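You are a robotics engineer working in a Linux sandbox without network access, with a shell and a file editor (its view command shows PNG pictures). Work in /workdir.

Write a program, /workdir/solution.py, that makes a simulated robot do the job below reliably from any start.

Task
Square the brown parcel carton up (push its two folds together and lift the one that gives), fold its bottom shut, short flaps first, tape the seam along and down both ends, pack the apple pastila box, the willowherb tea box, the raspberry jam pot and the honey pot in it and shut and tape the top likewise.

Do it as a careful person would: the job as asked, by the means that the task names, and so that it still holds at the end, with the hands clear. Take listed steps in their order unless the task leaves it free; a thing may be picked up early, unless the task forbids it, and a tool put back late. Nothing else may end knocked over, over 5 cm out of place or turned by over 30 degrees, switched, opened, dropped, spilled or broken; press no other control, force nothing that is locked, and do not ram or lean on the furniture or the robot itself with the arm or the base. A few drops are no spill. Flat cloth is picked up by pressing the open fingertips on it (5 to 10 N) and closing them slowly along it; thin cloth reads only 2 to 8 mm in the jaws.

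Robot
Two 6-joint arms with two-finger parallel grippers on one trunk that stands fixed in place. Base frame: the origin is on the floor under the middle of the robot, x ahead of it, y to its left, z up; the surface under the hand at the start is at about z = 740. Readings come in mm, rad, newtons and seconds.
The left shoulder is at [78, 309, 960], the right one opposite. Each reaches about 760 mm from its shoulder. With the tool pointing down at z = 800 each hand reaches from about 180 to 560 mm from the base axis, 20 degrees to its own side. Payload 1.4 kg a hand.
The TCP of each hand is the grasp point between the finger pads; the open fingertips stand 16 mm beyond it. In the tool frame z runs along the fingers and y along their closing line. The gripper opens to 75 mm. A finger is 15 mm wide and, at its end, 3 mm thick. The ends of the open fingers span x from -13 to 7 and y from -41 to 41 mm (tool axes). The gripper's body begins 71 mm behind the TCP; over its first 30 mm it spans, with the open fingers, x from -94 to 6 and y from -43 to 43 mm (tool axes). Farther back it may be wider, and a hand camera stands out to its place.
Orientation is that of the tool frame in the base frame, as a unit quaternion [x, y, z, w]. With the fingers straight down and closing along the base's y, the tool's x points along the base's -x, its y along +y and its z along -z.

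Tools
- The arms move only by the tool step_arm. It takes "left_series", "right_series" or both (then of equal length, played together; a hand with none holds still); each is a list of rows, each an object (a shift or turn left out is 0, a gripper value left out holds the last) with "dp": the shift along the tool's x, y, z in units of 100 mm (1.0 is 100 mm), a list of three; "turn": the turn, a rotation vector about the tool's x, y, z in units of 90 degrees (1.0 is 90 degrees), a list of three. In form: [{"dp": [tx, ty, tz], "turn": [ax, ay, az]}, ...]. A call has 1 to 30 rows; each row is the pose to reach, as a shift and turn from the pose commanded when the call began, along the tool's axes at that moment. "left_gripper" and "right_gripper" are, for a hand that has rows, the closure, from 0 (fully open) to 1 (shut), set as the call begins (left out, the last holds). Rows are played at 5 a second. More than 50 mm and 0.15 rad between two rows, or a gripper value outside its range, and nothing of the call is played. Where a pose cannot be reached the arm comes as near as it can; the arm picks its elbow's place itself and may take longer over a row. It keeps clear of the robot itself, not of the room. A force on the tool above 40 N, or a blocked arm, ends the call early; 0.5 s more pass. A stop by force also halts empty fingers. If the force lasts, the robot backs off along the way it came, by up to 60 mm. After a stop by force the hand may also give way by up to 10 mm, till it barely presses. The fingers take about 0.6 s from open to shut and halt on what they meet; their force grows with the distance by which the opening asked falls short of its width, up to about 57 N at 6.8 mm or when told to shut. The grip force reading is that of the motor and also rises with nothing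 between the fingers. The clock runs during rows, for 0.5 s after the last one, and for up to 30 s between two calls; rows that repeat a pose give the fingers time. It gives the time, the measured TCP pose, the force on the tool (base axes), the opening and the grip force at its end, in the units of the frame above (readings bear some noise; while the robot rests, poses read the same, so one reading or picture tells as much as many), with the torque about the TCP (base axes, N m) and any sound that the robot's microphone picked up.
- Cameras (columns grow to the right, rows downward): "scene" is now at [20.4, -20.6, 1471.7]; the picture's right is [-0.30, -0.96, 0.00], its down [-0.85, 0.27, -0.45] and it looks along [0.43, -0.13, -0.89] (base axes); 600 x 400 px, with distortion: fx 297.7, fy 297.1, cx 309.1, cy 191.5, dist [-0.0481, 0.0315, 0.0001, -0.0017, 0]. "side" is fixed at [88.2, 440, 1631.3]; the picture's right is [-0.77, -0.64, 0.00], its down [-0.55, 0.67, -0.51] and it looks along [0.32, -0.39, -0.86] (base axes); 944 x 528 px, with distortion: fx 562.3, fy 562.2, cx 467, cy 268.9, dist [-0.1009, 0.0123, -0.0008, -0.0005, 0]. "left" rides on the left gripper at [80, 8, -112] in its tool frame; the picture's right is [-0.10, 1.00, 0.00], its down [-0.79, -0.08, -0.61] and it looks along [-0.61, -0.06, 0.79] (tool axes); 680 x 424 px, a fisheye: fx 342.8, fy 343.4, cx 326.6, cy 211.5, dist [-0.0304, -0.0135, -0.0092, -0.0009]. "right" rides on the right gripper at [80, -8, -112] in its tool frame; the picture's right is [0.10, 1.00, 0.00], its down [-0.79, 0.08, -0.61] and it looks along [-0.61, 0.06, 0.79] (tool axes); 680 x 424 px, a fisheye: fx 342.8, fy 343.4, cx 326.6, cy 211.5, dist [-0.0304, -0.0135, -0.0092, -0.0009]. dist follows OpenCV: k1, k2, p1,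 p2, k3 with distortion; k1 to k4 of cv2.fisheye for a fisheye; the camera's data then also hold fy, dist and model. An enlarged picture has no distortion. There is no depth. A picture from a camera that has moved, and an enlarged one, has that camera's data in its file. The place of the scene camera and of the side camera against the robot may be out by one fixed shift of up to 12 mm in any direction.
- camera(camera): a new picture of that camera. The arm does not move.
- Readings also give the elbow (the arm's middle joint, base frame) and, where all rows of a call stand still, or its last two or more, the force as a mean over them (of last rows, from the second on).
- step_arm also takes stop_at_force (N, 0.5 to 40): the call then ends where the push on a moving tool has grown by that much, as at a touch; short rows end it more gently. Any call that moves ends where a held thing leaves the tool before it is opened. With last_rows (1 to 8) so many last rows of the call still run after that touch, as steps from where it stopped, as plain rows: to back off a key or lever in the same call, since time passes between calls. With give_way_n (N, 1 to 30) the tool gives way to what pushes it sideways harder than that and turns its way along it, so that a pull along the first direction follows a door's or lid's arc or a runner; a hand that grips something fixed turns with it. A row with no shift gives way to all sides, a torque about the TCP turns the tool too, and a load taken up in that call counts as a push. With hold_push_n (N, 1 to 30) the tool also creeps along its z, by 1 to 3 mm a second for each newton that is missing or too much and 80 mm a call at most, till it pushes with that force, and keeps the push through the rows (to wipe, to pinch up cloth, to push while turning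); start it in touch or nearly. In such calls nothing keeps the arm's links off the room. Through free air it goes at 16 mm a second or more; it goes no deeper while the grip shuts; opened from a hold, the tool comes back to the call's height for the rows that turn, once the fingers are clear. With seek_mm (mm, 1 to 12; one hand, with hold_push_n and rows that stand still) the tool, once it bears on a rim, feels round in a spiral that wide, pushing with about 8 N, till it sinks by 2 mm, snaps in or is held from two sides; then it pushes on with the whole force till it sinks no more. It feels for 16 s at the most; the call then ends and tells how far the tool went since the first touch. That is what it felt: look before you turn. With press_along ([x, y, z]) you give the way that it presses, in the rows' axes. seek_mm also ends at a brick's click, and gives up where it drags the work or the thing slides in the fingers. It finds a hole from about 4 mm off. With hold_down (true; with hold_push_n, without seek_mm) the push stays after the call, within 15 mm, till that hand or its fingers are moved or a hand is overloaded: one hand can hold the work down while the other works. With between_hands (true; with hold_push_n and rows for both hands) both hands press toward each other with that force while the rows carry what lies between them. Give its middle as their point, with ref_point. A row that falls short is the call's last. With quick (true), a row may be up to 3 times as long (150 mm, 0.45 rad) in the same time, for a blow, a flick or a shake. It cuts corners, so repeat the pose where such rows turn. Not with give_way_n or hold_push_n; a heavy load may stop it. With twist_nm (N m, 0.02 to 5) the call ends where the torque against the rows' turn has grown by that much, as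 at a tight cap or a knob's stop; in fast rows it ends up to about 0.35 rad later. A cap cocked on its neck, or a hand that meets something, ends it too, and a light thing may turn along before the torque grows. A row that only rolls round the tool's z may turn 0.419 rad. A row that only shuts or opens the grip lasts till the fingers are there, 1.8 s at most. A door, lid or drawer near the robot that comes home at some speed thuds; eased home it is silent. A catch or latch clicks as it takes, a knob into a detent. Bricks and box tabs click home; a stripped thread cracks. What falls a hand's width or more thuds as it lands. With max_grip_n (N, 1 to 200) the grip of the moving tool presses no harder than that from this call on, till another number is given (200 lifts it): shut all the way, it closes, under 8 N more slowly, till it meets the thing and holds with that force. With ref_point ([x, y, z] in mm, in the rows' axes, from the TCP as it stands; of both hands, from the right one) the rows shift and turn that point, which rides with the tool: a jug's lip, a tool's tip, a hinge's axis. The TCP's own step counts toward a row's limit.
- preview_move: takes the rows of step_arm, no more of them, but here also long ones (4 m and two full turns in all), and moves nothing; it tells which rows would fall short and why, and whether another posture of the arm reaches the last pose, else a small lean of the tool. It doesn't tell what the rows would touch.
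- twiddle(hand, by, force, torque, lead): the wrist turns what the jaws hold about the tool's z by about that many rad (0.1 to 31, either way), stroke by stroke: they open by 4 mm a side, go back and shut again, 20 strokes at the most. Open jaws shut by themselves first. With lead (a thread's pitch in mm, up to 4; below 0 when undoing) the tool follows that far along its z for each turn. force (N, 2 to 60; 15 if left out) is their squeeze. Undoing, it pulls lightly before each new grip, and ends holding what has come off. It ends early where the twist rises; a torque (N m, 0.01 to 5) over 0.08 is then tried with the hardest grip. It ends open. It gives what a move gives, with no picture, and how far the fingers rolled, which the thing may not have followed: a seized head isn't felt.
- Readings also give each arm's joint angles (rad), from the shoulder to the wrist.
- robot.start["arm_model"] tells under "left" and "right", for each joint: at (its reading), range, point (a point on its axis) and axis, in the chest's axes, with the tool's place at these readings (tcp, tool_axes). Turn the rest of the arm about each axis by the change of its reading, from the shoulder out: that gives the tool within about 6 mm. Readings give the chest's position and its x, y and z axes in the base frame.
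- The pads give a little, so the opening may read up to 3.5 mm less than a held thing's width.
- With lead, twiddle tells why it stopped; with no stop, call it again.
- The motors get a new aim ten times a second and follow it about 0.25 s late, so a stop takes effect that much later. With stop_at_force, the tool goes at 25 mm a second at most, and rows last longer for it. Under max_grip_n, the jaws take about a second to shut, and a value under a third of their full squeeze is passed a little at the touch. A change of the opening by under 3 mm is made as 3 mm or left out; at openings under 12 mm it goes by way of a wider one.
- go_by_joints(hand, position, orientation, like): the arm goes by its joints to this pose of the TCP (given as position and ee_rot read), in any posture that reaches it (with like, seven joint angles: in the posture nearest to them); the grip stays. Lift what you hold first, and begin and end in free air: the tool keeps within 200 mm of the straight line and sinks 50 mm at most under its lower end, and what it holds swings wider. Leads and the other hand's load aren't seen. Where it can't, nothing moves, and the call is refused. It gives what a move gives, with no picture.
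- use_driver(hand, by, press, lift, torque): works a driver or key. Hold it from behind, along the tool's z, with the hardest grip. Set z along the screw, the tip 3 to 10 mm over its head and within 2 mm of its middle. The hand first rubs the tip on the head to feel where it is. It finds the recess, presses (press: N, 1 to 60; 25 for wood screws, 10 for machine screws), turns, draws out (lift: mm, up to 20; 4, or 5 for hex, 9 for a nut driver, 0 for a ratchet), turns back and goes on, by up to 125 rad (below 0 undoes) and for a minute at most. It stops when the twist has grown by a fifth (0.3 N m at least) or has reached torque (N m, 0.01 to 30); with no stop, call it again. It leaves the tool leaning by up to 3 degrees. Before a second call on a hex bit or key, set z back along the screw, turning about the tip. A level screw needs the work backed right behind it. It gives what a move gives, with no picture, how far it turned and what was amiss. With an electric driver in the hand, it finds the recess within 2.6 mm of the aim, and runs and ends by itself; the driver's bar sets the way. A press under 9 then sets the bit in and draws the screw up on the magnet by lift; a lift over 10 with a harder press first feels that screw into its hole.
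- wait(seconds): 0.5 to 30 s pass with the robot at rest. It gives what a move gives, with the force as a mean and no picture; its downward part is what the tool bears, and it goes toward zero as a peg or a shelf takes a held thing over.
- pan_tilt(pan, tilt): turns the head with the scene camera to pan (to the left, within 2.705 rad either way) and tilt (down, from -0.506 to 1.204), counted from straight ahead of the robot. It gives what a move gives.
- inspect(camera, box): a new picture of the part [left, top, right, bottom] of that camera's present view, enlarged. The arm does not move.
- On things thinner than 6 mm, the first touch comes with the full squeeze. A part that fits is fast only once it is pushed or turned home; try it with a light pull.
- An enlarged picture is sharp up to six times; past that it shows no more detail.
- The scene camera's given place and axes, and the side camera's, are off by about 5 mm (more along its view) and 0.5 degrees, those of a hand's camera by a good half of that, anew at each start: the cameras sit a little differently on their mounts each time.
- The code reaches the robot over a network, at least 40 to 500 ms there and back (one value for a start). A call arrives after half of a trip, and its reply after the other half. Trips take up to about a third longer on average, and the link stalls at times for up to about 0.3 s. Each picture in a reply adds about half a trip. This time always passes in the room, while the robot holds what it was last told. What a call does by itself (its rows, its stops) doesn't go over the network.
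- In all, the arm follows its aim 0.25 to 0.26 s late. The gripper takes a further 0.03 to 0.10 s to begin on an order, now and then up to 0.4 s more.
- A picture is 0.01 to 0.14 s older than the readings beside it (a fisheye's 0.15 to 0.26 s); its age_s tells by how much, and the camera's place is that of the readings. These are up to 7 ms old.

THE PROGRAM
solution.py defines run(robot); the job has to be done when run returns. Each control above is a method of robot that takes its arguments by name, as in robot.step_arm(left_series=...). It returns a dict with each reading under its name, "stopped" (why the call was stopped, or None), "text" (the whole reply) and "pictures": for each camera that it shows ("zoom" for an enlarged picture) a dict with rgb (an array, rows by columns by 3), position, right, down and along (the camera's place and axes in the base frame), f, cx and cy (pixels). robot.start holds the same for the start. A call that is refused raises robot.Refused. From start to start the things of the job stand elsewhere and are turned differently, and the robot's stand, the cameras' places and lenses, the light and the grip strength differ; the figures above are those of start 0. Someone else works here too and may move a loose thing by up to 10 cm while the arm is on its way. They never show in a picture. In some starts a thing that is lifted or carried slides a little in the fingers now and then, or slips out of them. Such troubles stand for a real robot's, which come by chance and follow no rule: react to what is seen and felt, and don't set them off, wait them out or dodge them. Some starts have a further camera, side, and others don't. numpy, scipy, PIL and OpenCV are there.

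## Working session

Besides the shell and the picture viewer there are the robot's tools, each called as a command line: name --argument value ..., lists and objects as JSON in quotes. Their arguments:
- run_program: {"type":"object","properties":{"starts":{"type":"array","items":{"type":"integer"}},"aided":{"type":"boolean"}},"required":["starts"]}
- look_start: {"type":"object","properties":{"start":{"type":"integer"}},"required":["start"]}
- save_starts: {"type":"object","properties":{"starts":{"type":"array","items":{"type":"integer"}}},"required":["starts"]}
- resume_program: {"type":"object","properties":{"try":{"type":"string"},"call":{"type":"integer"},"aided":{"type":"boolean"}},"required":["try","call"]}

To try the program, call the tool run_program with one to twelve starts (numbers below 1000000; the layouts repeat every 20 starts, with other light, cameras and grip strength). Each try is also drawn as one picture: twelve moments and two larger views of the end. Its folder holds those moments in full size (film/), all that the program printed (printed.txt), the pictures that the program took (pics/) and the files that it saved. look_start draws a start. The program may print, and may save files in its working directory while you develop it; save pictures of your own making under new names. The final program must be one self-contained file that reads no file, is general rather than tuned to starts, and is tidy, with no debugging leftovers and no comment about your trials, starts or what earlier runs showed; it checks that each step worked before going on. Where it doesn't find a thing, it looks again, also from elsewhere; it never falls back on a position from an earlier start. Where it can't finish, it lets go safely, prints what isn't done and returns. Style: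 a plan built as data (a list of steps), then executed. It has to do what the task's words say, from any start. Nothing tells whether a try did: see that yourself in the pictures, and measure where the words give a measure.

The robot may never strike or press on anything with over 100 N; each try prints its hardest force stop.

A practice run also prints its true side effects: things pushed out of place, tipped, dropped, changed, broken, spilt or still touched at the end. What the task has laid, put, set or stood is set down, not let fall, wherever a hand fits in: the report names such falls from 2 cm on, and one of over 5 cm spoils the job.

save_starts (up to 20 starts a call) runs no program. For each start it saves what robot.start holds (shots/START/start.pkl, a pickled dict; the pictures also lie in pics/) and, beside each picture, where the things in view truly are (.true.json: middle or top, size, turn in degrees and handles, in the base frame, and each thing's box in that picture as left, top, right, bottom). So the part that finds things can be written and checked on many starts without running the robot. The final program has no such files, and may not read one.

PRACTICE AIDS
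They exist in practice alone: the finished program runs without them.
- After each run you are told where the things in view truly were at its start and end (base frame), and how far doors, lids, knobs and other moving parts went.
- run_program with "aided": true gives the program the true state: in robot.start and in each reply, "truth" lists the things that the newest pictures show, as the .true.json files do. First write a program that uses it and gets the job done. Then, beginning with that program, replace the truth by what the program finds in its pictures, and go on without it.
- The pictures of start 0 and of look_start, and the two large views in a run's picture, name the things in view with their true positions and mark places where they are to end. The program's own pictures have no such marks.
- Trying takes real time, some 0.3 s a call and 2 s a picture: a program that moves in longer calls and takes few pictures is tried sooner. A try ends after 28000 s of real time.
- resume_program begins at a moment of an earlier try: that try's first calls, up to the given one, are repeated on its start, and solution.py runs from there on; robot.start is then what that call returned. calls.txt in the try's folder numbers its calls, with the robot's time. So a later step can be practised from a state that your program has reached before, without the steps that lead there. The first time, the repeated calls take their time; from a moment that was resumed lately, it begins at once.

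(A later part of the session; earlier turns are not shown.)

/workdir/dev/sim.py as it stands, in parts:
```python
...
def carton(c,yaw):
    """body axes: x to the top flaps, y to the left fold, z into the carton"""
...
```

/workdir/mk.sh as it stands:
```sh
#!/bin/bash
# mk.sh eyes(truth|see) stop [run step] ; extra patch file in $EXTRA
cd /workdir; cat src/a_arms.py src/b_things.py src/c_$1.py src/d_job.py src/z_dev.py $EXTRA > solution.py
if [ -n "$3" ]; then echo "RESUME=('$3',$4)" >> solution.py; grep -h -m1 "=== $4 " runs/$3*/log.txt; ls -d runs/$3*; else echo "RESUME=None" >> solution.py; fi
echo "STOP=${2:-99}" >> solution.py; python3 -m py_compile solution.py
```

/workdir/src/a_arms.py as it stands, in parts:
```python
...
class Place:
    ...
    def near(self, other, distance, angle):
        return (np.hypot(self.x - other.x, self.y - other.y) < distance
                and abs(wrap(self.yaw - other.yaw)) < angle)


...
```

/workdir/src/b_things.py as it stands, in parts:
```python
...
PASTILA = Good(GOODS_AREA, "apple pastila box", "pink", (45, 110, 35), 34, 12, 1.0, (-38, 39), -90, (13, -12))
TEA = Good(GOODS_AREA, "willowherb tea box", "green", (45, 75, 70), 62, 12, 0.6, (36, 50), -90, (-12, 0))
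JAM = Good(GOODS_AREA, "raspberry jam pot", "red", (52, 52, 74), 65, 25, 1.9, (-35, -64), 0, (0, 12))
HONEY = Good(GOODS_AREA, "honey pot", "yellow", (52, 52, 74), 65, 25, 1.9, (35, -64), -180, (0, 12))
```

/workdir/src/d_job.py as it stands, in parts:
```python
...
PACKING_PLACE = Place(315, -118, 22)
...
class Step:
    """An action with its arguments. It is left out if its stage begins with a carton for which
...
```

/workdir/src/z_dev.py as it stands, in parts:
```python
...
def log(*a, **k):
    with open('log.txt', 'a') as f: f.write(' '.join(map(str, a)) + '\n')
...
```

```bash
    roll(job, gun(dy - 116, -10, 0, (4.3, 0)))
    roll(job, gun(dy - 118, -8), gun(dy - 118, 16), gun(dy - 95, 18))
    dz = press_roller(job, dy - 92, 12, 0, (0, -4.5))
    roll(job, gun(dy - 45, dz + 12, 0, (0, -5)))
    arms.move(left=[holder(55, 10), holder(70, 70), holder(230, 70)], step=20)
    job.park("left")
    roll(job, gun(dy + 92, dz + 12, 0, (0, -5)))
    roll(job, gun(dy + 92, dz + 20))


def tape_left_end(job):
    """Tilt the gun over the edge, roll it down the wall and draw it away, which cuts the tape."""
    arms, gun = job.arms, partial(gun_taping, job)

    def holder(z, yaw=-70, pitch=47, y=35):
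        return tip_at(job.carton.at(-12, y, z), heading(yaw, pitch, -58))

    over_the_gun = [tip_at(vec(500, 180, 1100), heading(-15, 30, -55)), holder(170, -56, 30, 15),
                    holder(70, -64, 42, 20)]
    arms.move(right=[gun(100, 25, 45), gun(112, 22, 88), gun(128, 15, 88)], step=12)
    arms.reach(right=gun(126, -10, 88), step=10)
    arms.swing(left=over_the_gun[0], jaws={"left": 0})
    arms.move(left=over_the_gun[1:])
    arms.move(left=[holder(15), holder(1).pushing(vec(0, 1.5, -12))], step=15)
    dy = press_roller(job, 116, -10, 88, (-4.3, 0))
    roll(job, gun(dy + 116, -TAB - 3, 88, (-4.3, 0)))
    arms.move(right=gun(dy + 124, -TAB - 3, 88), step=8)
    arms.move(left=[holder(15), *over_the_gun[::-1]], step=25)
    job.park("left")
    arms.move(right=[gun(150, -35, 60), gun(180, 0, 30), gun(180, 50)], step=15)
    arms.move(right=gun(-150, 70))


def check_tape(job):
    """See that tape lies all along the seam and down both ends."""
    job.park(*HANDS)
    place, carton = job.see_carton(), job.carton
    check(shows_tape(job.eyes.close_up(carton.at(), 140), carton, [(y, 0) for y in range(-90, 91, 10)]),
          "tape is missing along the seam")
    job.arms.swing(**by_end_walls(place, carton.at()[2] - TABLE + 15, 65, x=-35), hold=2)
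    for hand, y in zip(HANDS, (104, -104)):
        check(shows_tape(job.eyes.from_hand(hand), carton, [(y, z) for z in (-12, -24, -36)]),
              f"tape is missing down the {hand} end")


# ---------------------------------------------------------------- packing

def about_good(good, place, height=0.0):
    """The left hand about a good outside the carton, as upright as the arm's reach allows."""
    upright = heading(-20 if good.round else wrap(place.yaw, 180) - 90, 90)
    return leaned_in("left", place.at(z=BOARD + good.grip_height - 8 + height), upright, 8 * Z)


def pick_good(job, good):
    """Grip it gently from above."""
    arms, grip = job.arms, partial(about_good, good)
    job.park(*HANDS)
    place = job.approach(job.see_good(good), partial(job.see_good, good), lambda at: {"left": grip(at, 105)},
                         jaws={"left": 75 if good.size[2] > 50 else 69})
    arms.reach(left=grip(place, 45), step=20)
    arms.move(left=grip(place), step=12, within=14)
    arms.move(jaws={"left": 0}, hold=5, max_grip_n=good.squeeze)
    check(job.holds("left", good.size[0]), f"the hand missed the {good.name}")
    job.good_in_hand = job.goods[good.name]
    arms.move(left=grip(place, 105).pushing(Z * good.weight), step=15)


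def pack_good(job, good):
    """Lower it into its corner of the carton, leaning so that the hand clears the flaps."""
    arms = job.arms

    def holding(foot, yaw, lean):
        return leaned_in("left", foot, leaning(lean) @ heading(yaw, 90), good.grip_height * Z)

    def slot(height, inward=0.0, load=1):
        foot = place.at(*vec(*good.slot) * (1 - inward), 2 * CARD + height)
        return holding(foot, place.yaw + good.hand_yaw, place.R[:2, :2] @ good.lean).pushing(Z * good.weight * load)

    def lower(*spots, within):
        arms.move(left=[slot(*spot) for spot in spots], step=12, within=within)
        check(job.holds("left", good.size[0]), f"the {good.name} has slipped out of the hand")

    place = job.see_carton(False)
    check(place.near(PACKING_PLACE, 35, 12), "the carton has left its place")
    arms.swing(left=holding(vec(370, 60, TABLE + 205), -45, (-16, 13)))
    arms.swing(left=slot(195, 0.4))
    arms.reach(left=slot(185, 0.4))
    lower((150, 0.35), (120, 0.25), within=25)
    lower((90, 0.1), (50,), within=25)
    lower((15,), (3, 0, 0), within=22)
    arms.move(jaws={"left": good.size[0] + 10}, hold=3)
    job.good_in_hand = None
    job.packed.add(job.goods.pop(good.name).name)
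    arms.move(left=[slot(*spot, 0) for spot in ((40, 0), (80, 0.2), (120, 0.4), (185, 0.4))], step=20)


def put_good_back(job):
    good, job.good_in_hand = job.good_in_hand, None
    job.arms.swing(left=about_good(good, good.place, 105))
    job.arms.move(left=about_good(good, good.place), step=12)
    job.arms.move(jaws={"left": good.size[0] + 20}, hold=3)
    job.arms.move(left=about_good(good, good.place, 105), step=20)


# ---------------------------------------------------------------- when a step goes wrong

def back_off(job, hand):
    """Draw a hand back along its fingers, raise it and swing it outward."""
    arms, pose = job.arms, job.arms.pose(hand)
    keep = hand == "left" and job.good_in_hand and job.holds(hand, job.good_in_hand.size[0])
    if pose.rows_to(PARKED[hand], 40) > 2:
        arms.swing(**{hand: pose}, jaws={} if keep else {hand: min(arms.opening(hand) + 16, 75)}, hold=2)
        rise = np.clip(job.carton.place.at(z=200)[2] - pose.tip[2], 0, 200) * (pose.R[2, 2] < -0.9)
        clear = leaned_in(hand, pose.p - pose.R[:, 2] * (0 if rise else 55) + Z * (rise + 10), pose.R)
        arms.follow({hand: [clear if room(hand, clear) > 0 else pose]}, step=20)
        q = joints(hand, arms.pose(hand))
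        while pose_of(hand, q).tip[2] < TABLE + 310 and q[1] > -0.5:
            q[1] -= 0.05
        arms.swing(**{hand: pose_of(hand, q)})
        arms.swing(**{hand: pose_of(hand, np.r_[joints(hand, PARKED[hand])[0], q[1:]])})
    if keep:
        put_good_back(job)
    job.park(hand)


def lift_gun_off(job):
    arms, pose = job.arms, job.arms.pose("right")
    y, z = roller_at(job, pose)
    if abs(y) < 200:
        held = pose.pushing(Z * GUN_WEIGHT, (pose @ job.gun_grasp.inverse).p)
        out = job.carton.place.R @ Y * np.sign(y) * 25 * (z < 5)
        arms.swing(right=held.shifted(out))
        arms.move(right=[held.shifted(out + Z * (80 - z)), gun_taping(job, y, 90), gun_taping(job, -200, 90)], step=20)


def let_go(job):
    """Set down what the hands hold and bring them clear of everything."""
    with suppress(Trouble):
        back_off(job, "left")
    with suppress(Trouble):
        if job.gun_grasp and job.holds("right", HANDLE_WIDTH):
            lift_gun_off(job)
            put_gun(job)
        job.gun_grasp = job.eyes.in_hand["right"] = None
        back_off(job, "right")


def take_stock(job):
    job.carton = job.see(job.carton, or_else=job.carton.other_states)


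# ---------------------------------------------------------------- the plan

class Step:
    """An action with its arguments. It is left out if its stage begins with a carton for which
    the condition does not hold."""

    def __init__(self, action, *arguments, when=lambda job: True):
        self.action, self.arguments, self.when = action, arguments, when


def lies(job):
    return not job.carton.end_up


def unsquared(job):
    return lies(job) and not job.carton.square


def stands_up(flap):
    return lambda job: job.carton.flaps[flap] < 30


def shutting(force):
    return [Step(shift_carton, FOLDING_PLACE, force),
            Step(spread_long_flaps, when=lambda job: job.attempt and stands_up(1)(job)),
            Step(fold_left_flap, when=stands_up(0)),
            Step(fold_right_flap, when=stands_up(1)),
            Step(hold_short_flaps, when=stands_up(2)),
            Step(fold_long_flap, 1, when=stands_up(2)),
            Step(fold_long_flap, -1, when=stands_up(3)),
            Step(shift_carton, FOLDING_PLACE, force),
            Step(take_gun), Step(tape_seam), Step(tape_left_end), Step(put_gun), Step(check_tape)]


PLAN = [
    ("look round", [Step(look_around)]),
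    ("lay the tape gun ready", [Step(shift_gun, GUN_PLACE)]),
    ("square the carton up", [
        Step(slide_flat_carton, when=lambda job: lies(job) and job.carton.corner < 15),
        Step(open_carton, when=unsquared),
        Step(set_corners, when=unsquared),
        Step(stand_carton, "bottom", FOLDING_PLACE, when=lies)]),
    ("shut and tape the bottom", shutting(4)),
    ("turn the carton upright", [
        Step(tip_carton, when=lambda job: job.carton.end_up == "bottom"),
        Step(stand_carton, "top", PACKING_PLACE, when=lambda job: job.carton.end_up != "top")]),
    *[("pack the " + good.name, [
        Step(action, *arguments, when=lambda job, name=good.name: name not in job.packed)
        for action, *arguments in ((shift_carton, PACKING_PLACE, 10), (pick_good, good), (pack_good, good))])
      for good in (PASTILA, HONEY, JAM, TEA)],
    ("shut and tape the top", shutting(12)),
    ("put the tape gun back", [Step(return_gun)]),
]
ATTEMPTS = 5


def carry_out(job, name, steps):
    """Do the steps of a stage; where one goes wrong, let go, look, and begin the stage anew."""
    for job.attempt in range(ATTEMPTS):
        try:
            if job.attempt:
                take_stock(job)
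            for step in [step for step in steps if step.when(job)]:
                step.action(job, *step.arguments)
            return True
        except (Trouble, job.arms.robot.Refused) as trouble:
            print(f"{name}: {trouble}")
            let_go(job)
    return False


def run(robot):
    job = Job(robot)
    for done, (name, steps) in enumerate(PLAN):
        if not carry_out(job, name, steps):
            print("Not done: " + "; ".join(name for name, _ in PLAN[done:]))
            return
    print("The carton is packed, shut and taped.")
'''
body=body.replace("        self.goods = {}                               # those that were seen and are not packed\n","        self.goods, self.packed = {}, set()           # those seen outside the carton; those in it\n")
head=head.replace('# Joint angles from which','''LOOKING = {"left": Goal(vec(400, 40, 1060), heading(-35, 55)),
           "right": Goal(vec(380, -380, 1060), heading(-10, 55))}
# Joint angles from which''')
open('src/d_job.py','w').write(head+body)

f='src/a_arms.py'; s=open(f).read()
s=s.replace('''def room(hand, goals):
    return min(solve_joints(hand, goal)[1] for goal in goals)''','''def room(hand, goal):
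    return solve_joints(hand, goal)[1]''')
s=s.replace('''    @property
    def inverse(self):''','''    @property
    def slack(self):
        return Goal(self.p, self.R)

    @property
    def inverse(self):''')
a=s.index('    def note(self'); b=s.index('    def wait(self')
s=s[:a]+s[b:]
s=s.replace('        self.sounds = ""\n','')
import re
s=s.replace('self.note(self.robot.wait(seconds=seconds))','self.reading = self.robot.wait(seconds=seconds)').replace('self.note(self.robot.step_arm(**series, **options))','self.reading = self.robot.step_arm(**series, **options)')
s=s.replace('''            self.note(self.robot.go_by_joints(hand=hand, position=self.reading[hand + "_position"],
                                              orientation=self.reading[hand + "_ee_rot"],
                                              like=self.reading[hand + "_joint angles"]))''','''            self.reading = self.robot.go_by_joints(
                hand=hand, position=self.reading[hand + "_position"], orientation=self.reading[hand + "_ee_rot"],
                like=self.reading[hand + "_joint angles"])''')
open(f,'w').write(s)
f='src/b_things.py'; s=open(f).read()
s=s.replace("GUN_HEIGHT, GUN_WEIGHT = 29.0, 4.2","GUN_HEIGHT, GUN_WEIGHT, HANDLE_WIDTH = 29.0, 4.2, 22.0").replace("GUN_MASS_CENTRE, ROLLER, ROLLER_RADIUS = vec(10, -10, 0), vec(141.5, -50.5, 0), 12.0","GUN_MASS_CENTRE, ROLLER = vec(10, -10, 0), vec(141.5, -50.5, 0)")
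s=s.replace("BOARD = 8.0\n","BOARD, TAB = 8.0, 52.0                                # the goods' board; the tape down each end\n")
s=s.replace('''    @property
    def other_states(self):''','''    @property
    def square(self):
        return self.corner > 82

    @property
    def other_states(self):''')
open(f,'w').write(s)

# dev harness: wrap the real run()
f='src/z_dev.py'; s=open(f).read()
s=s[:s.index('def run(robot):')]+'''class Halt(BaseException): pass
_run, _Job = run, Job
def run(robot):
    P = Proxy(robot); first = 0; G = globals()
    if RESUME:
        class Loader(pickle.Unpickler):
            def persistent_load(s, k): return P if k == 'robot' else globals()[k]
        first = RESUME[1]; job, P.n, P.T = Loader(open(glob.glob(f'/workdir/runs/{RESUME[0]}*/ck{first}.pkl')[0], 'rb')).load()
        fresh = _Job(P)
        for a, b in ((job, fresh), (job.arms, fresh.arms), (job.eyes, fresh.eyes)):
            for k, v in vars(b).items(): vars(a).setdefault(k, v)
    else: job = _Job(P)
    P.job = job; i = 0; plan = []
    def logged(i, action):
        def act(job, *a):
            if not os.path.exists(f'ck{i}.pkl'): Saver(open(f'ck{i}.pkl', 'wb')).dump((job, P.n, P.T))
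            log(f'=== {i} @{P.n} {action.__name__} t={job.arms.reading["clock"]:.0f} cpu={time.process_time():.0f}' + ' retry' * (job.attempt > 0))
            if i >= STOP: raise Halt
            action(job, *a)
        return act
    for name, steps in PLAN:
        plan.append((name, [Step(logged(i + k, st.action), *st.arguments, when=lambda job, st=st, n=i + k: (n >= first or job.attempt > 0) and st.when(job)) for k, st in enumerate(steps)])); i += len(steps)
    try:
        for name, steps in plan:
            if not carry_out(job, 'TROUBLE ' + name, steps): log('GAVE UP'); break
        else: log(f'=== {i} @{P.n} ALL DONE t={job.arms.reading["clock"]:.0f}')
    except Halt: pass
    except Exception: log('CRASH', traceback.format_exc()[-900:])
    try: job.eyes.close_up(job.carton.place.at(z=90), 200); robot.pan_tilt(pan=2.6, tilt=-0.5)
    except Exception: pass
    pickle.dump(P.calls, open('calls.pkl', 'wb'))
ATTEMPTS = 3
'''
s=s.replace("('call', 'play', '<genexpr>', 'move', 'swing', 'reach')","('call', 'play', '<genexpr>', 'move', 'swing', 'reach', 'follow', 'roll', 'lower')")
s=s.replace("if getattr(P.robot, 'dry', False) is True: return P.robot.find(thing)","if getattr(P.robot, 'dry', False) is True: return P.robot.find(thing)")
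open(f,'w').write(s)
f='dev/dry2.py'; s=open(f).read()
s=s.replace("' end t=' in l","'ALL DONE' in l").replace("job.gun_home and job.gun.place is not job.gun_home","job.gun_home and job.gun.place.x!=job.gun_home.x")
open(f,'w').write(s)
E
sed -i 's/grep -h "=== $4 " runs\/$3\*\/log.txt;/grep -h -m1 "=== $4 " runs\/$3*\/log.txt;/' mk.sh; ./mk.sh see 99 && python3 dev/dry2.py 2 4 5; grep "===" /tmp/dry/log.txt | awk '{printf "%s %s; ",$2,$4}'
```

```text
START 2
   !! gap (14, 'plate', 'gun', '+10')    [37] open_carton:973 L(403,-
   !! gap (16, 'plate', 'gun', '+10')    [38] open_carton:973 L(403,-
   !! gap (16, 'plate', 'gun', '+10')    [39] open_carton:973 L(403,-
   !! gap (23, 'plate', 'gun', '+10')    [40] open_carton:979 L(403,-
   !! gap (21, 'heel', 'shelf+10')    [55] stand_carton:1024 L(267
   !! gap (21, 'heel', 'shelf+10')    [56] stand_carton:1024 L(267
   !! gap (24, 'heel', 'shelf+10')    [57] stand_carton:1025 L(311
   !! gap (19, 'finger', 'carton+10')    [65] approach:864 R(414,-94,
   !! gap (13, 'finger', 'carton+10')    [73] fold_right_flap:1127 L(
   !! gap (20, 'wrist', 'roll')    [138] press_roller:1299 R(44
   !! gap (-15, 'finger', 'carton+10')    [161] leave_end_walls:1053 L
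   !! gap (21, 'heel', 'shelf+10')    [165] stand_carton:1024 L(26
   !! gap (21, 'heel', 'shelf+10')    [166] stand_carton:1024 L(26
   !! gap (24, 'heel', 'shelf+10')    [167] stand_carton:1025 L(31
   !! gap (19, 'heel', 'honey', '+10')    [178] pick_good:1384 L(529,1
   !! gap (19, 'heel', 'honey', '+10')    [179] pick_good:1385 L(529,1
   !! gap (-24, 'cam', 'carton+10')    [238] leave_end_walls:1053 L
   !! gap (14, 'finger', 'carton+10')    [249] fold_right_flap:1127 L
   !! gap (20, 'wrist', 'roll')    [314] press_roller:1299 R(44
=== 47 @339 ALL DONE t=785

START 4
   !! gap (14, 'plate', 'gun', '+10')    [37] open_carton:973 L(403,-
   !! gap (16, 'plate', 'gun', '+10')    [38] open_carton:973 L(403,-
   !! gap (16, 'plate', 'gun', '+10')    [39] open_carton:973 L(403,-
   !! gap (23, 'plate', 'gun', '+10')    [40] open_carton:979 L(403,-
   !! gap (24, 'cam', 'honey', '+10')    [50] set_corners:1002 L(409,
   !! gap (21, 'heel', 'shelf+10')    [55] stand_carton:1024 L(267
   !! gap (21, 'heel', 'shelf+10')    [56] stand_carton:1024 L(267
   !! gap (24, 'heel', 'shelf+10')    [57] stand_carton:1025 L(311
   !! gap (19, 'finger', 'carton+10')    [65] approach:864 R(414,-94,
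   !! gap (13, 'finger', 'carton+10')    [73] fold_right_flap:1127 L(
   !! gap (20, 'wrist', 'roll')    [138] press_roller:1299 R(44
   !! gap (-15, 'finger', 'carton+10')    [161] leave_end_walls:1053 L
   !! gap (21, 'heel', 'shelf+10')    [165] stand_carton:1024 L(26
   !! gap (21, 'heel', 'shelf+10')    [166] stand_carton:1024 L(26
   !! gap (24, 'heel', 'shelf+10')    [167] stand_carton:1025 L(31
   !! gap (18, 'heel', 'willo', '+10')    [178] pick_good:1384 L(499,1
   !! gap (18, 'heel', 'willo', '+10')    [179] pick_good:1385 L(499,1
   !! gap (-24, 'cam', 'carton+10')    [238] leave_end_walls:1053 L
   !! gap (14, 'finger', 'carton+10')    [249] fold_right_flap:1127 L
   !! gap (20, 'wrist', 'roll')    [314] press_roller:1299 R(44
=== 47 @339 ALL DONE t=784

START 5
   !! gap (14, 'plate', 'gun', '+10')    [37] open_carton:973 L(403,-
   !! gap (16, 'plate', 'gun', '+10')    [38] open_carton:973 L(403,-
   !! gap (16, 'plate', 'gun', '+10')    [39] open_carton:973 L(403,-
   !! gap (23, 'plate', 'gun', '+10')    [40] open_carton:979 L(403,-
   !! gap (21, 'heel', 'shelf+10')    [55] stand_carton:1024 L(267
   !! gap (21, 'heel', 'shelf+10')    [56] stand_carton:1024 L(267
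   !! gap (24, 'heel', 'shelf+10')    [57] stand_carton:1025 L(311
   !! gap (19, 'finger', 'carton+10')    [65] approach:864 R(414,-94,
   !! gap (13, 'finger', 'carton+10')    [73] fold_right_flap:1127 L(
   !! gap (20, 'wrist', 'roll')    [138] press_roller:1299 R(44
   !! gap (-15, 'finger', 'carton+10')    [161] leave_end_walls:1053 L
   !! gap (21, 'heel', 'shelf+10')    [165] stand_carton:1024 L(26
   !! gap (21, 'heel', 'shelf+10')    [166] stand_carton:1024 L(26
   !! gap (24, 'heel', 'shelf+10')    [167] stand_carton:1025 L(31
   !! gap (17, 'heel', 'willo', '+10')    [178] pick_good:1384 L(528,1
   !! gap (17, 'heel', 'willo', '+10')    [179] pick_good:1385 L(528,1
   !! gap (-24, 'cam', 'carton+10')    [238] leave_end_walls:1053 L
   !! gap (14, 'finger', 'carton+10')    [249] fold_right_flap:1127 L
   !! gap (20, 'wrist', 'roll')    [314] press_roller:1299 R(44
=== 47 @339 ALL DONE t=788

0 look_around; 1 shift_gun; 2 slide_flat_carton; 3 open_carton; 4 set_corners; 5 stand_carton; 6 shift_carton; 8 fold_left_flap; 9 fold_right_flap; 10 hold_short_flaps; 11 fold_long_flap; 12 fold_long_flap; 13 shift_carton; 14 take_gun; 15 tape_seam; 16 tape_left_end; 17 put_gun; 18 check_tape; 19 tip_carton; 20 stand_carton; 21 shift_carton; 22 pick_good; 23 pack_good; 24 shift_carton; 25 pick_good; 26 pack_good; 27 shift_carton; 28 pick_good; 29 pack_good; 30 shift_carton; 31 pick_good; 32 pack_good; 33 shift_carton; 35 fold_left_flap; 36 fold_right_flap; 37 hold_short_flaps; 38 fold_long_flap; 39 fold_long_flap; 40 shift_carton; 41 take_gun; 42 tape_seam; 43 tape_left_end; 44 put_gun; 45 check_tape; 46 return_gun; 47 ALL; 
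```

```bash
cd /workdir && python3 - <<'E'
f='src/d_job.py'; s=open(f).read()
a=s.index('    *[("pack the " + good.name, ['); b=s.index('    ("shut and tape the top"')
s=s[:a]+'''    *[("pack the " + good.name, packing(good)) for good in (PASTILA, HONEY, JAM, TEA)],
'''+s[b:]
s=s.replace('''PLAN = [
    ("look round"''','''def packing(good):
    def outside(job):
        return good.name not in job.packed

    return [Step(shift_carton, PACKING_PLACE, 10, when=lambda job: not job.carton.place.near(PACKING_PLACE, 28, 10)),
            Step(pick_good, good, when=outside),
            Step(pack_good, good, when=outside)]


PLAN = [
    ("look round"''')
open(f,'w').write(s)
E
./mk.sh see 99; cat > sum.sh <<'E'
#!/bin/bash
# sum.sh RUN [n]: outcome of each start, with n lines before each trouble
cd /workdir; for d in $(ls -d runs/$1* | sort -V); do echo "## $d $(grep -E 'ALL DONE|GAVE UP|CRASH' $d/log.txt)"; grep -E -B${2:-0} "TROUBLE" $d/log.txt | grep -v '^--' | cut -c1-200; done
E
chmod +x sum.sh
```

```text
(no output)
```

run_program --starts '[4,5,6,7,8,9]' --aided true

```text
start 4: the program ran to its end; ended at 554 s after 250 calls; force stops 0; side effects: none; picture: runs/072_start4/film.png
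truly, at the start (base frame, mm): brown parcel carton middle [437.0, -175.0, 742.0], turned -75.0 degrees; apple pastila box middle [500.0, 108.0, 765.0], turned -76.0 degrees; brown parcel carton inside top [394.0, -187.0, 813.0], turned -75.0 degrees; willowherb tea box middle [582.0, 128.0, 783.0], turned -76.0 degrees; raspberry jam pot middle [404.0, 130.0, 785.0], turned -76.0 degrees; honey pot middle [425.0, 44.0, 785.0], turned -76.0 degrees; brown parcel carton left bottom flap middle [349.0, -168.0, 748.0], turned to 0.0 degrees (shut 90.0, open 0.0); brown parcel carton front bottom flap middle [353.0, -198.0, 742.0], turned to 0.0 degrees (shut 90.0, open 0.0); brown parcel carton left wall middle [429.0, -146.0, 748.0], turned to 2.0 degrees (shut 90.0, open 0.0); brown parcel carton back bottom flap middle [391.0, -333.0, 751.0], turned to 0.0 degrees (shut 90.0, open 0.0); brown parcel carton back wall middle [474.0, -310.0, 751.0], turned to 178.0 degrees (shut 90.0, open 0.0); brown parcel carton left top flap middle [508.0, -124.0, 748.0], turned to 0.0 degrees (shut 90.0, open 0.0); brown parcel carton front top flap middle [520.0, -152.0, 742.0], turned to 0.0 degrees (shut 90.0, open 0.0); brown parcel carton back top flap middle [557.0, -287.0, 751.0], turned to 0.0 degrees (shut 90.0, open 0.0); parcel goods board middle [492.0, 106.0, 744.0], turned -76.0 degrees
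truly, at the end (base frame, mm): brown parcel carton middle [383.0, -87.0, 792.0], turned -68.0 degrees; apple pastila box middle [500.0, 108.0, 765.0], turned -76.0 degrees; brown parcel carton inside top [316.0, -114.0, 748.0], turned -68.0 degrees; willowherb tea box middle [557.0, 130.0, 783.0], turned -76.0 degrees; raspberry jam pot middle [404.0, 130.0, 785.0], turned -76.0 degrees; honey pot middle [425.0, 44.0, 785.0], turned -76.0 degrees; radio tuning knob middle [391.0, -803.0, 946.0], turned to 0.0 degrees (shut 0.0, open 270.0); red tape gun middle [426.0, -616.0, 769.0], turned 38.0 degrees; brown parcel carton right top flap middle [355.0, -208.0, 875.0], turned to 0.0 degrees (shut 90.0, open 0.0); radio middle [490.0, -854.0, 986.0], turned 180.0 degrees; brown parcel carton right wall middle [355.0, -209.0, 792.0], turned to 89.9 degrees (shut 90.0, open 0.0); brown parcel carton back top flap middle [251.0, -141.0, 879.0], turned to 1.2 degrees (shut 90.0, open 0.0)
truly, parts that move: brown parcel carton left bottom flap turns from 90 (shut) to 0 (open) degrees: 0 at the start, -0.9 to 102.7 on the way, 89.9 at the end; brown parcel carton front bottom flap turns from 90 (shut) to 0 (open) degrees: 0 at the start, -0.2 to 90.3 on the way, 90.2 at the end; brown parcel carton left wall turns from 90 (shut) to 0 (open) degrees: 2 at the start, 2 to 135 on the way, 89.9 at the end; brown parcel carton back bottom flap turns from 90 (shut) to 0 (open) degrees: 0 at the start, -3.5 to 90.3 on the way, 90.2 at the end; brown parcel carton back wall turns from 90 (shut) to 0 (open) degrees: 178 at the start, 45 to 178 on the way, 90.1 at the end; brown parcel carton left top flap turns from 90 (shut) to 0 (open) degrees: 0 at the start, 0 to 2.2 on the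 way, 1.3 at the end; brown parcel carton front top flap turns from 90 (shut) to 0 (open) degrees: 0 at the start, -2.8 to 1.8 on the way, 0.7 at the end; brown parcel carton back top flap turns from 90 (shut) to 0 (open) degrees: 0 at the start, -0.4 to 8.5 on the way, 1.2 at the end

start 5: the program ran to its end; ended at 662 s after 311 calls; force stops 0; side effects: none; picture: runs/072_start5/film.png
truly, at the start (base frame, mm): brown parcel carton middle [449.0, -179.0, 742.0], turned -75.0 degrees; apple pastila box middle [529.0, 120.0, 765.0], turned -107.0 degrees; brown parcel carton inside top [406.0, -191.0, 813.0], turned -75.0 degrees; willowherb tea box middle [609.0, 95.0, 783.0], turned -107.0 degrees; raspberry jam pot middle [458.0, 188.0, 785.0], turned -107.0 degrees; honey pot middle [432.0, 104.0, 785.0], turned -107.0 degrees; brown parcel carton left bottom flap middle [362.0, -172.0, 748.0], turned to 0.0 degrees (shut 90.0, open 0.0); brown parcel carton front bottom flap middle [366.0, -202.0, 742.0], turned to 0.0 degrees (shut 90.0, open 0.0); brown parcel carton left wall middle [441.0, -150.0, 748.0], turned to 2.0 degrees (shut 90.0, open 0.0); brown parcel carton back bottom flap middle [403.0, -337.0, 751.0], turned to 0.0 degrees (shut 90.0, open 0.0); brown parcel carton left top flap middle [521.0, -128.0, 748.0], turned to 0.0 degrees (shut 90.0, open 0.0); brown parcel carton back wall middle [487.0, -314.0, 751.0], turned to 178.0 degrees (shut 90.0, open 0.0); brown parcel carton front top flap middle [533.0, -156.0, 742.0], turned to 0.0 degrees (shut 90.0, open 0.0); brown parcel carton back top flap middle [570.0, -291.0, 751.0], turned to 0.0 degrees (shut 90.0, open 0.0)
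truly, at the end (base frame, mm): brown parcel carton middle [383.0, -88.0, 792.0], turned -70.0 degrees; apple pastila box middle [270.0, -82.0, 765.0], turned -70.0 degrees; brown parcel carton inside top [316.0, -113.0, 748.0], turned -70.0 degrees; willowherb tea box middle [614.0, 91.0, 783.0], turned -108.0 degrees; raspberry jam pot middle [304.0, -177.0, 784.0], turned -70.0 degrees; honey pot middle [362.0, -155.0, 784.0], turned 114.0 degrees; radio tuning knob middle [391.0, -803.0, 946.0], turned to 0.0 degrees (shut 0.0, open 270.0); red tape gun middle [422.0, -618.0, 769.0], turned 38.0 degrees; radio volume knob middle [438.0, -803.0, 946.0], turned to 0.0 degrees (shut 0.0, open 270.0); brown parcel carton right top flap middle [351.0, -208.0, 875.0], turned to 0.1 degrees (shut 90.0, open 0.0); radio middle [490.0, -854.0, 986.0], turned 180.0 degrees; brown parcel carton right wall middle [351.0, -208.0, 792.0], turned to 89.9 degrees (shut 90.0, open 0.0); brown parcel carton back top flap middle [249.0, -137.0, 879.0], turned to 1.1 degrees (shut 90.0, open 0.0)
truly, parts that move: brown parcel carton left bottom flap turns from 90 (shut) to 0 (open) degrees: 0 at the start, -1 to 101 on the way, 89.9 at the end; brown parcel carton front bottom flap turns from 90 (shut) to 0 (open) degrees: 0 at the start, -0.7 to 90.3 on the way, 90.2 at the end; brown parcel carton left wall turns from 90 (shut) to 0 (open) degrees: 2 at the start, 2 to 135 on the way, 89.9 at the end; brown parcel carton back bottom flap turns from 90 (shut) to 0 (open) degrees: 0 at the start, -3.1 to 90.3 on the way, 90.2 at the end; brown parcel carton left top flap turns from 90 (shut) to 0 (open) degrees: 0 at the start, 0 to 1.4 on the way, 1.4 at the end; brown parcel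 carton back wall turns from 90 (shut) to 0 (open) degrees: 178 at the start, 45 to 178 on the way, 90.1 at the end; brown parcel carton front top flap turns from 90 (shut) to 0 (open) degrees: 0 at the start, -1.8 to 1.3 on the way, 1 at the end; brown parcel carton back top flap turns from 90 (shut) to 0 (open) degrees: 0 at the start, -0.5 to 6.7 on the way, 1.1 at the end

start 6: the program ran to its end; ended at 936 s after 436 calls; force stops 0; side effects: none; picture: runs/072_start6/film.png
truly, at the start (base frame, mm): brown parcel carton middle [432.0, -151.0, 742.0], turned -80.0 degrees; apple pastila box middle [479.0, 97.0, 765.0], turned -73.0 degrees; brown parcel carton inside top [388.0, -159.0, 813.0], turned -80.0 degrees; willowherb tea box middle [560.0, 122.0, 783.0], turned -73.0 degrees; raspberry jam pot middle [382.0, 113.0, 785.0], turned -73.0 degrees; honey pot middle [408.0, 29.0, 785.0], turned -73.0 degrees; brown parcel carton left bottom flap middle [346.0, -136.0, 748.0], turned to 0.0 degrees (shut 90.0, open 0.0); brown parcel carton front bottom flap middle [347.0, -166.0, 742.0], turned to 0.0 degrees (shut 90.0, open 0.0); brown parcel carton left wall middle [427.0, -121.0, 748.0], turned to 2.0 degrees (shut 90.0, open 0.0); brown parcel carton back bottom flap middle [372.0, -304.0, 751.0], turned to 0.0 degrees (shut 90.0, open 0.0); brown parcel carton back wall middle [457.0, -288.0, 751.0], turned to 178.0 degrees (shut 90.0, open 0.0); brown parcel carton left top flap middle [508.0, -106.0, 748.0], turned to 0.0 degrees (shut 90.0, open 0.0); brown parcel carton right bottom flap middle [381.0, -333.0, 744.0], turned to -0.0 degrees (shut 90.0, open 0.0); brown parcel carton front top flap middle [517.0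, -135.0, 742.0], turned to 0.0 degrees (shut 90.0, open 0.0); brown parcel carton right wall middle [462.0, -318.0, 744.0], turned to 2.0 degrees (shut 90.0, open 0.0); brown parcel carton back top flap middle [542.0, -273.0, 751.0], turned to 0.0 degrees (shut 90.0, open 0.0)
truly, at the end (base frame, mm): brown parcel carton middle [491.0, -166.0, 792.0], turned -96.0 degrees; apple pastila box middle [394.0, -115.0, 765.0], turned -97.0 degrees; brown parcel carton inside top [420.0, -159.0, 748.0], turned -96.0 degrees; willowherb tea box middle [450.0, -104.0, 782.0], turned -95.0 degrees; raspberry jam pot middle [385.0, -215.0, 784.0], turned -61.0 degrees; honey pot middle [447.0, -217.0, 784.0], turned 118.0 degrees; radio tuning knob middle [392.0, -802.0, 946.0], turned to 0.0 degrees (shut 0.0, open 270.0); red tape gun middle [415.0, -616.0, 769.0], turned 45.0 degrees; radio volume knob middle [438.0, -802.0, 946.0], turned to 0.0 degrees (shut 0.0, open 270.0); radio middle [490.0, -854.0, 986.0], turned -180.0 degrees; brown parcel carton right wall middle [410.0, -261.0, 792.0], turned to 89.6 degrees (shut 90.0, open 0.0); brown parcel carton right top flap middle [413.0, -225.0, 839.0], turned to 90.0 degrees (shut 90.0, open 0.0)
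truly, parts that move: brown parcel carton left bottom flap turns from 90 (shut) to 0 (open) degrees: 0 at the start, -1.3 to 105.7 on the way, 89.7 at the end; brown parcel carton front bottom flap turns from 90 (shut) to 0 (open) degrees: 0 at the start, -0.3 to 90.4 on the way, 90 at the end; brown parcel carton left wall turns from 90 (shut) to 0 (open) degrees: 2 at the start, 2 to 135 on the way, 89.6 at the end; brown parcel carton back bottom flap turns from 90 (shut) to 0 (open) degrees: 0 at the start, -2.7 to 90 on the way, 90 at the end; brown parcel carton back wall turns from 90 (shut) to 0 (open) degrees: 178 at the start, 45 to 178 on the way, 90.4 at the end; brown parcel carton left top flap turns from 90 (shut) to 0 (open) degrees: 0 at the start, 0 to 104.7 on the way, 90 at the end; brown parcel carton right bottom flap turns from 90 (shut) to 0 (open) degrees: -0 at the start, -0 to 98.6 on the way, 89.7 at the end; brown parcel carton front top flap turns from 90 (shut) to 0 (open) degrees: 0 at the start, -1.8 to 90.3 on the way, 90.3 at the end

start 7: the program ran to its end; ended at 509 s after 243 calls; force stops 0; side effects: none; picture: runs/072_start7/film.png
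truly, at the start (base frame, mm): brown parcel carton middle [427.0, -190.0, 742.0], turned -85.0 degrees; apple pastila box middle [509.0, 97.0, 765.0], turned -86.0 degrees; brown parcel carton inside top [382.0, -193.0, 813.0], turned -85.0 degrees; willowherb tea box middle [593.0, 103.0, 783.0], turned -86.0 degrees; raspberry jam pot middle [419.0, 135.0, 785.0], turned -86.0 degrees; honey pot middle [424.0, 47.0, 785.0], turned -86.0 degrees; brown parcel carton left bottom flap middle [342.0, -166.0, 748.0], turned to 0.0 degrees (shut 90.0, open 0.0); brown parcel carton front bottom flap middle [341.0, -197.0, 742.0], turned to 0.0 degrees (shut 90.0, open 0.0); brown parcel carton left wall middle [424.0, -160.0, 748.0], turned to 2.0 degrees (shut 90.0, open 0.0); brown parcel carton back bottom flap middle [352.0, -336.0, 751.0], turned to 0.0 degrees (shut 90.0, open 0.0); brown parcel carton left top flap middle [506.0, -153.0, 748.0], turned to 0.0 degrees (shut 90.0, open 0.0); brown parcel carton back wall middle [438.0, -329.0, 751.0], turned to 178.0 degrees (shut 90.0, open 0.0); brown parcel carton right bottom flap middle [358.0, -366.0, 744.0], turned to -0.0 degrees (shut 90.0, open 0.0); brown parcel carton front top flap middle [513.0, -183.0, 742.0], turned to 0.0 degrees (shut 90.0, open 0.0); brown parcel carton right wall middle [440.0, -360.0, 744.0], turned to 2.0 degrees (shut 90.0, open 0.0); brown parcel carton back top flap middle [524.0, -322.0, 751.0], turned to 0.0 degrees (shut 90.0, open 0.0)
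truly, at the end (base frame, mm): brown parcel carton middle [386.0, -83.0, 792.0], turned -67.0 degrees; apple pastila box middle [509.0, 97.0, 765.0], turned -86.0 degrees; brown parcel carton inside top [320.0, -112.0, 748.0], turned -67.0 degrees; willowherb tea box middle [593.0, 103.0, 783.0], turned -86.0 degrees; raspberry jam pot middle [418.0, 135.0, 785.0], turned -86.0 degrees; honey pot middle [422.0, 48.0, 785.0], turned -86.0 degrees; radio tuning knob middle [391.0, -803.0, 946.0], turned to 0.0 degrees (shut 0.0, open 270.0); red tape gun middle [422.0, -617.0, 769.0], turned 38.0 degrees; brown parcel carton right top flap middle [360.0, -205.0, 875.0], turned to -0.0 degrees (shut 90.0, open 0.0); radio middle [490.0, -854.0, 986.0], turned 180.0 degrees; brown parcel carton right wall middle [360.0, -205.0, 792.0], turned to 89.9 degrees (shut 90.0, open 0.0); brown parcel carton back top flap middle [254.0, -140.0, 879.0], turned to 1.2 degrees (shut 90.0, open 0.0)
truly, parts that move: brown parcel carton left bottom flap turns from 90 (shut) to 0 (open) degrees: 0 at the start, -0.9 to 103.1 on the way, 89.9 at the end; brown parcel carton front bottom flap turns from 90 (shut) to 0 (open) degrees: 0 at the start, -0.1 to 90.3 on the way, 90.2 at the end; brown parcel carton left wall turns from 90 (shut) to 0 (open) degrees: 2 at the start, 2 to 135 on the way, 89.9 at the end; brown parcel carton back bottom flap turns from 90 (shut) to 0 (open) degrees: 0 at the start, -2.9 to 90.3 on the way, 90.2 at the end; brown parcel carton left top flap turns from 90 (shut) to 0 (open) degrees: 0 at the start, 0 to 0.8 on the way, 0.7 at the end; brown parcel carton back wall turns from 90 (shut) to 0 (open) degrees: 178 at the start, 45 to 178 on the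 way, 90.1 at the end; brown parcel carton right bottom flap turns from 90 (shut) to 0 (open) degrees: -0 at the start, -0 to 97.6 on the way, 89.9 at the end; brown parcel carton front top flap turns from 90 (shut) to 0 (open) degrees: 0 at the start, -1.4 to 1.4 on the way, 0.8 at the end

start 8: the program ran to its end; ended at 632 s after 303 calls; force stops 0; side effects: none; picture: runs/072_start8/film.png
truly, at the start (base frame, mm): brown parcel carton middle [439.0, -143.0, 742.0], turned -103.0 degrees; apple pastila box middle [503.0, 124.0, 765.0], turned -88.0 degrees; brown parcel carton inside top [395.0, -133.0, 813.0], turned -103.0 degrees; willowherb tea box middle [587.0, 127.0, 783.0], turned -88.0 degrees; raspberry jam pot middle [413.0, 165.0, 785.0], turned -88.0 degrees; honey pot middle [417.0, 77.0, 785.0], turned -88.0 degrees; brown parcel carton left bottom flap middle [365.0, -95.0, 748.0], turned to 0.0 degrees (shut 90.0, open 0.0); brown parcel carton front bottom flap middle [355.0, -123.0, 742.0], turned to 0.0 degrees (shut 90.0, open 0.0); brown parcel carton back bottom flap middle [323.0, -260.0, 751.0], turned to 0.0 degrees (shut 90.0, open 0.0); brown parcel carton left wall middle [445.0, -114.0, 748.0], turned to 2.0 degrees (shut 90.0, open 0.0); brown parcel carton right bottom flap middle [320.0, -290.0, 744.0], turned to -0.0 degrees (shut 90.0, open 0.0); brown parcel carton back wall middle [407.0, -279.0, 751.0], turned to 178.0 degrees (shut 90.0, open 0.0); brown parcel carton right wall middle [400.0, -309.0, 744.0], turned to 2.0 degrees (shut 90.0, open 0.0); brown parcel carton left top flap middle [526.0, -132.0, 748.0], turned to 0.0 degrees (shut 90.0, open 0.0); brown parcel carton front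 top flap middle [523.0, -163.0, 742.0], turned to 0.0 degrees (shut 90.0, open 0.0); brown parcel carton back top flap middle [491.0, -299.0, 751.0], turned to 0.0 degrees (shut 90.0, open 0.0)
truly, at the end (base frame, mm): brown parcel carton middle [382.0, -87.0, 792.0], turned -68.0 degrees; apple pastila box middle [271.0, -84.0, 765.0], turned -69.0 degrees; brown parcel carton inside top [316.0, -114.0, 748.0], turned -68.0 degrees; willowherb tea box middle [590.0, 123.0, 783.0], turned -86.0 degrees; raspberry jam pot middle [307.0, -182.0, 784.0], turned -50.0 degrees; honey pot middle [365.0, -155.0, 784.0], turned 135.0 degrees; radio tuning knob middle [392.0, -802.0, 946.0], turned to 0.0 degrees (shut 0.0, open 270.0); red tape gun middle [422.0, -617.0, 769.0], turned 38.0 degrees; brown parcel carton right top flap middle [353.0, -208.0, 875.0], turned to 0.8 degrees (shut 90.0, open 0.0); radio middle [490.0, -854.0, 986.0], turned -180.0 degrees; brown parcel carton right wall middle [353.0, -209.0, 792.0], turned to 89.8 degrees (shut 90.0, open 0.0); brown parcel carton back top flap middle [250.0, -141.0, 879.0], turned to 1.2 degrees (shut 90.0, open 0.0)
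truly, parts that move: brown parcel carton left bottom flap turns from 90 (shut) to 0 (open) degrees: 0 at the start, -0.2 to 106.4 on the way, 89.9 at the end; brown parcel carton front bottom flap turns from 90 (shut) to 0 (open) degrees: 0 at the start, 0 to 90.3 on the way, 90.2 at the end; brown parcel carton back bottom flap turns from 90 (shut) to 0 (open) degrees: 0 at the start, -4.7 to 90.3 on the way, 90.2 at the end; brown parcel carton left wall turns from 90 (shut) to 0 (open) degrees: 2 at the start, 2 to 135 on the way, 89.8 at the end; brown parcel carton right bottom flap turns from 90 (shut) to 0 (open) degrees: -0 at the start, -0 to 91.3 on the way, 89.8 at the end; brown parcel carton back wall turns from 90 (shut) to 0 (open) degrees: 178 at the start, 45 to 178 on the way, 90.2 at the end; brown parcel carton right wall turns from 90 (shut) to 0 (open) degrees: 2 at the start, 2 to 135 on the way, 89.8 at the end; brown parcel carton left top flap turns from 90 (shut) to 0 (open) degrees: 0 at the start, 0 to 0.9 on the way, 0.9 at the end

start 9: the program ran to its end; ended at 884 s after 423 calls; force stops 0; side effects: none; picture: runs/072_start9/film.png
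truly, at the start (base frame, mm): brown parcel carton middle [420.0, -141.0, 742.0], turned -66.0 degrees; apple pastila box middle [512.0, 134.0, 765.0], turned -94.0 degrees; brown parcel carton inside top [379.0, -159.0, 813.0], turned -66.0 degrees; willowherb tea box middle [596.0, 129.0, 783.0], turned -94.0 degrees; raspberry jam pot middle [427.0, 184.0, 785.0], turned -94.0 degrees; honey pot middle [422.0, 96.0, 785.0], turned -94.0 degrees; brown parcel carton left bottom flap middle [332.0, -146.0, 748.0], turned to 0.0 degrees (shut 90.0, open 0.0); brown parcel carton front bottom flap middle [341.0, -176.0, 742.0], turned to 0.0 degrees (shut 90.0, open 0.0); brown parcel carton left wall middle [408.0, -113.0, 748.0], turned to 2.0 degrees (shut 90.0, open 0.0); brown parcel carton left top flap middle [483.0, -80.0, 748.0], turned to 0.0 degrees (shut 90.0, open 0.0); brown parcel carton back bottom flap middle [397.0, -304.0, 751.0], turned to 0.0 degrees (shut 90.0, open 0.0); brown parcel carton front top flap middle [499.0, -106.0, 742.0], turned to 0.0 degrees (shut 90.0, open 0.0); brown parcel carton back wall middle [476.0, -269.0, 751.0], turned to 178.0 degrees (shut 90.0, open 0.0); brown parcel carton back top flap middle [555.0, -234.0, 751.0], turned to 0.0 degrees (shut 90.0, open 0.0); parcel goods board middle [504.0, 135.0, 744.0], turned -94.0 degrees
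truly, at the end (base frame, mm): brown parcel carton middle [504.0, -200.0, 792.0], turned -94.0 degrees; apple pastila box middle [404.0, -150.0, 765.0], turned -95.0 degrees; brown parcel carton inside top [433.0, -195.0, 748.0], turned -94.0 degrees; willowherb tea box middle [460.0, -138.0, 782.0], turned -93.0 degrees; raspberry jam pot middle [398.0, -252.0, 784.0], turned -79.0 degrees; honey pot middle [458.0, -253.0, 784.0], turned 98.0 degrees; radio tuning knob middle [392.0, -802.0, 946.0], turned to 0.0 degrees (shut 0.0, open 270.0); red tape gun middle [419.0, -619.0, 769.0], turned 38.0 degrees; brown parcel carton right wall middle [426.0, -297.0, 792.0], turned to 89.8 degrees (shut 90.0, open 0.0); brown parcel carton right top flap middle [429.0, -261.0, 839.0], turned to 90.0 degrees (shut 90.0, open 0.0); radio middle [490.0, -854.0, 986.0], turned -180.0 degrees
truly, parts that move: brown parcel carton left bottom flap turns from 90 (shut) to 0 (open) degrees: 0 at the start, -1.1 to 103.8 on the way, 89.7 at the end; brown parcel carton front bottom flap turns from 90 (shut) to 0 (open) degrees: 0 at the start, -0.2 to 90.3 on the way, 90 at the end; brown parcel carton left wall turns from 90 (shut) to 0 (open) degrees: 2 at the start, 2 to 135 on the way, 89.8 at the end; brown parcel carton left top flap turns from 90 (shut) to 0 (open) degrees: 0 at the start, 0 to 104.1 on the way, 90 at the end; brown parcel carton back bottom flap turns from 90 (shut) to 0 (open) degrees: 0 at the start, -2.9 to 90.1 on the way, 90 at the end; brown parcel carton front top flap turns from 90 (shut) to 0 (open) degrees: 0 at the start, -2 to 90.2 on the way, 90.2 at the end; brown parcel carton back wall turns from 90 (shut) to 0 (open) degrees: 178 at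 the start, 45 to 178 on the way, 90.2 at the end; brown parcel carton back top flap turns from 90 (shut) to 0 (open) degrees: 0 at the start, -0.5 to 90.4 on the way, 90.3 at the end
```

```bash
cd /workdir; ./sum.sh 072 1
```

```text
## runs/072_start4 CRASH Traceback (most recent call last):
    if not carry_out(job, 'TROUBLE ' + name, steps): log('GAVE UP'); break
[243] pick_good:1384 L(488,112,821) e(-13,7,55) F(-7,0,21) o68 | c(383,-87,792) y22 t90
TROUBLE pack the apple pastila box: the left hand is held up
  File "solution.py", line 1644, in run
    if not carry_out(job, 'TROUBLE ' + name, steps): log('GAVE UP'); break
## runs/072_start5 CRASH Traceback (most recent call last):
    if not carry_out(job, 'TROUBLE ' + name, steps): log('GAVE UP'); break
[300] pick_good:1388 L(606,90,820) e(-6,2,-79) F(0,0,-1) o48 | c(383,-88,792) y20 t90 stopped in row 3 (left hand): the held thing left the tool; the commanded pose is now the measured one
TROUBLE pack the willowherb tea box: a move was stopped (stopped in row 3 (left hand): the held thing left the tool; the commanded pose is now the measured one)
  File "solution.py", line 1644, in run
    if not carry_out(job, 'TROUBLE ' + name, steps): log('GAVE UP'); break
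## runs/072_start6 CRASH Traceback (most recent call last):
    if not carry_out(job, 'TROUBLE ' + name, steps): log('GAVE UP'); break
[429] shift_gun:1210 R(549,-537,765) e(-12,27,-8) F(-4,2,0) o62 | c(491,-166,792) y-6 t90
TROUBLE put the tape gun back: the right hand is held up
  File "solution.py", line 1644, in run
    if not carry_out(job, 'TROUBLE ' + name, steps): log('GAVE UP'); break
## runs/072_start7 CRASH Traceback (most recent call last):
    if not carry_out(job, 'TROUBLE ' + name, steps): log('GAVE UP'); break
[236] pick_good:1384 L(495,100,761) e(-14,7,-5) F(-3,2,1) o69 | c(386,-83,792) y23 t90
TROUBLE pack the apple pastila box: the left hand is held up
  File "solution.py", line 1644, in run
    if not carry_out(job, 'TROUBLE ' + name, steps): log('GAVE UP'); break
## runs/072_start8 CRASH Traceback (most recent call last):
    if not carry_out(job, 'TROUBLE ' + name, steps): log('GAVE UP'); break
[292] pick_good:1388 L(587,123,831) e(-5,1,-69) F(-1,0,0) o46 | c(382,-87,792) y22 t90 stopped in row 4 (left hand): the held thing left the tool; the commanded pose is now the measured one
TROUBLE pack the willowherb tea box: a move was stopped (stopped in row 4 (left hand): the held thing left the tool; the commanded pose is now the measured one)
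  File "solution.py", line 1644, in run
    if not carry_out(job, 'TROUBLE ' + name, steps): log('GAVE UP'); break
## runs/072_start9 CRASH Traceback (most recent call last):
    if not carry_out(job, 'TROUBLE ' + name, steps): log('GAVE UP'); break
[407] tape_left_end:1354 R(473,-374,1086) e(30,7,-20) F(0,1,-4) o22 | c(504,-200,792) y-4 t90
TROUBLE shut and tape the top: the right hand is held up
  File "solution.py", line 1644, in run
    if not carry_out(job, 'TROUBLE ' + name, steps): log('GAVE UP'); break
```

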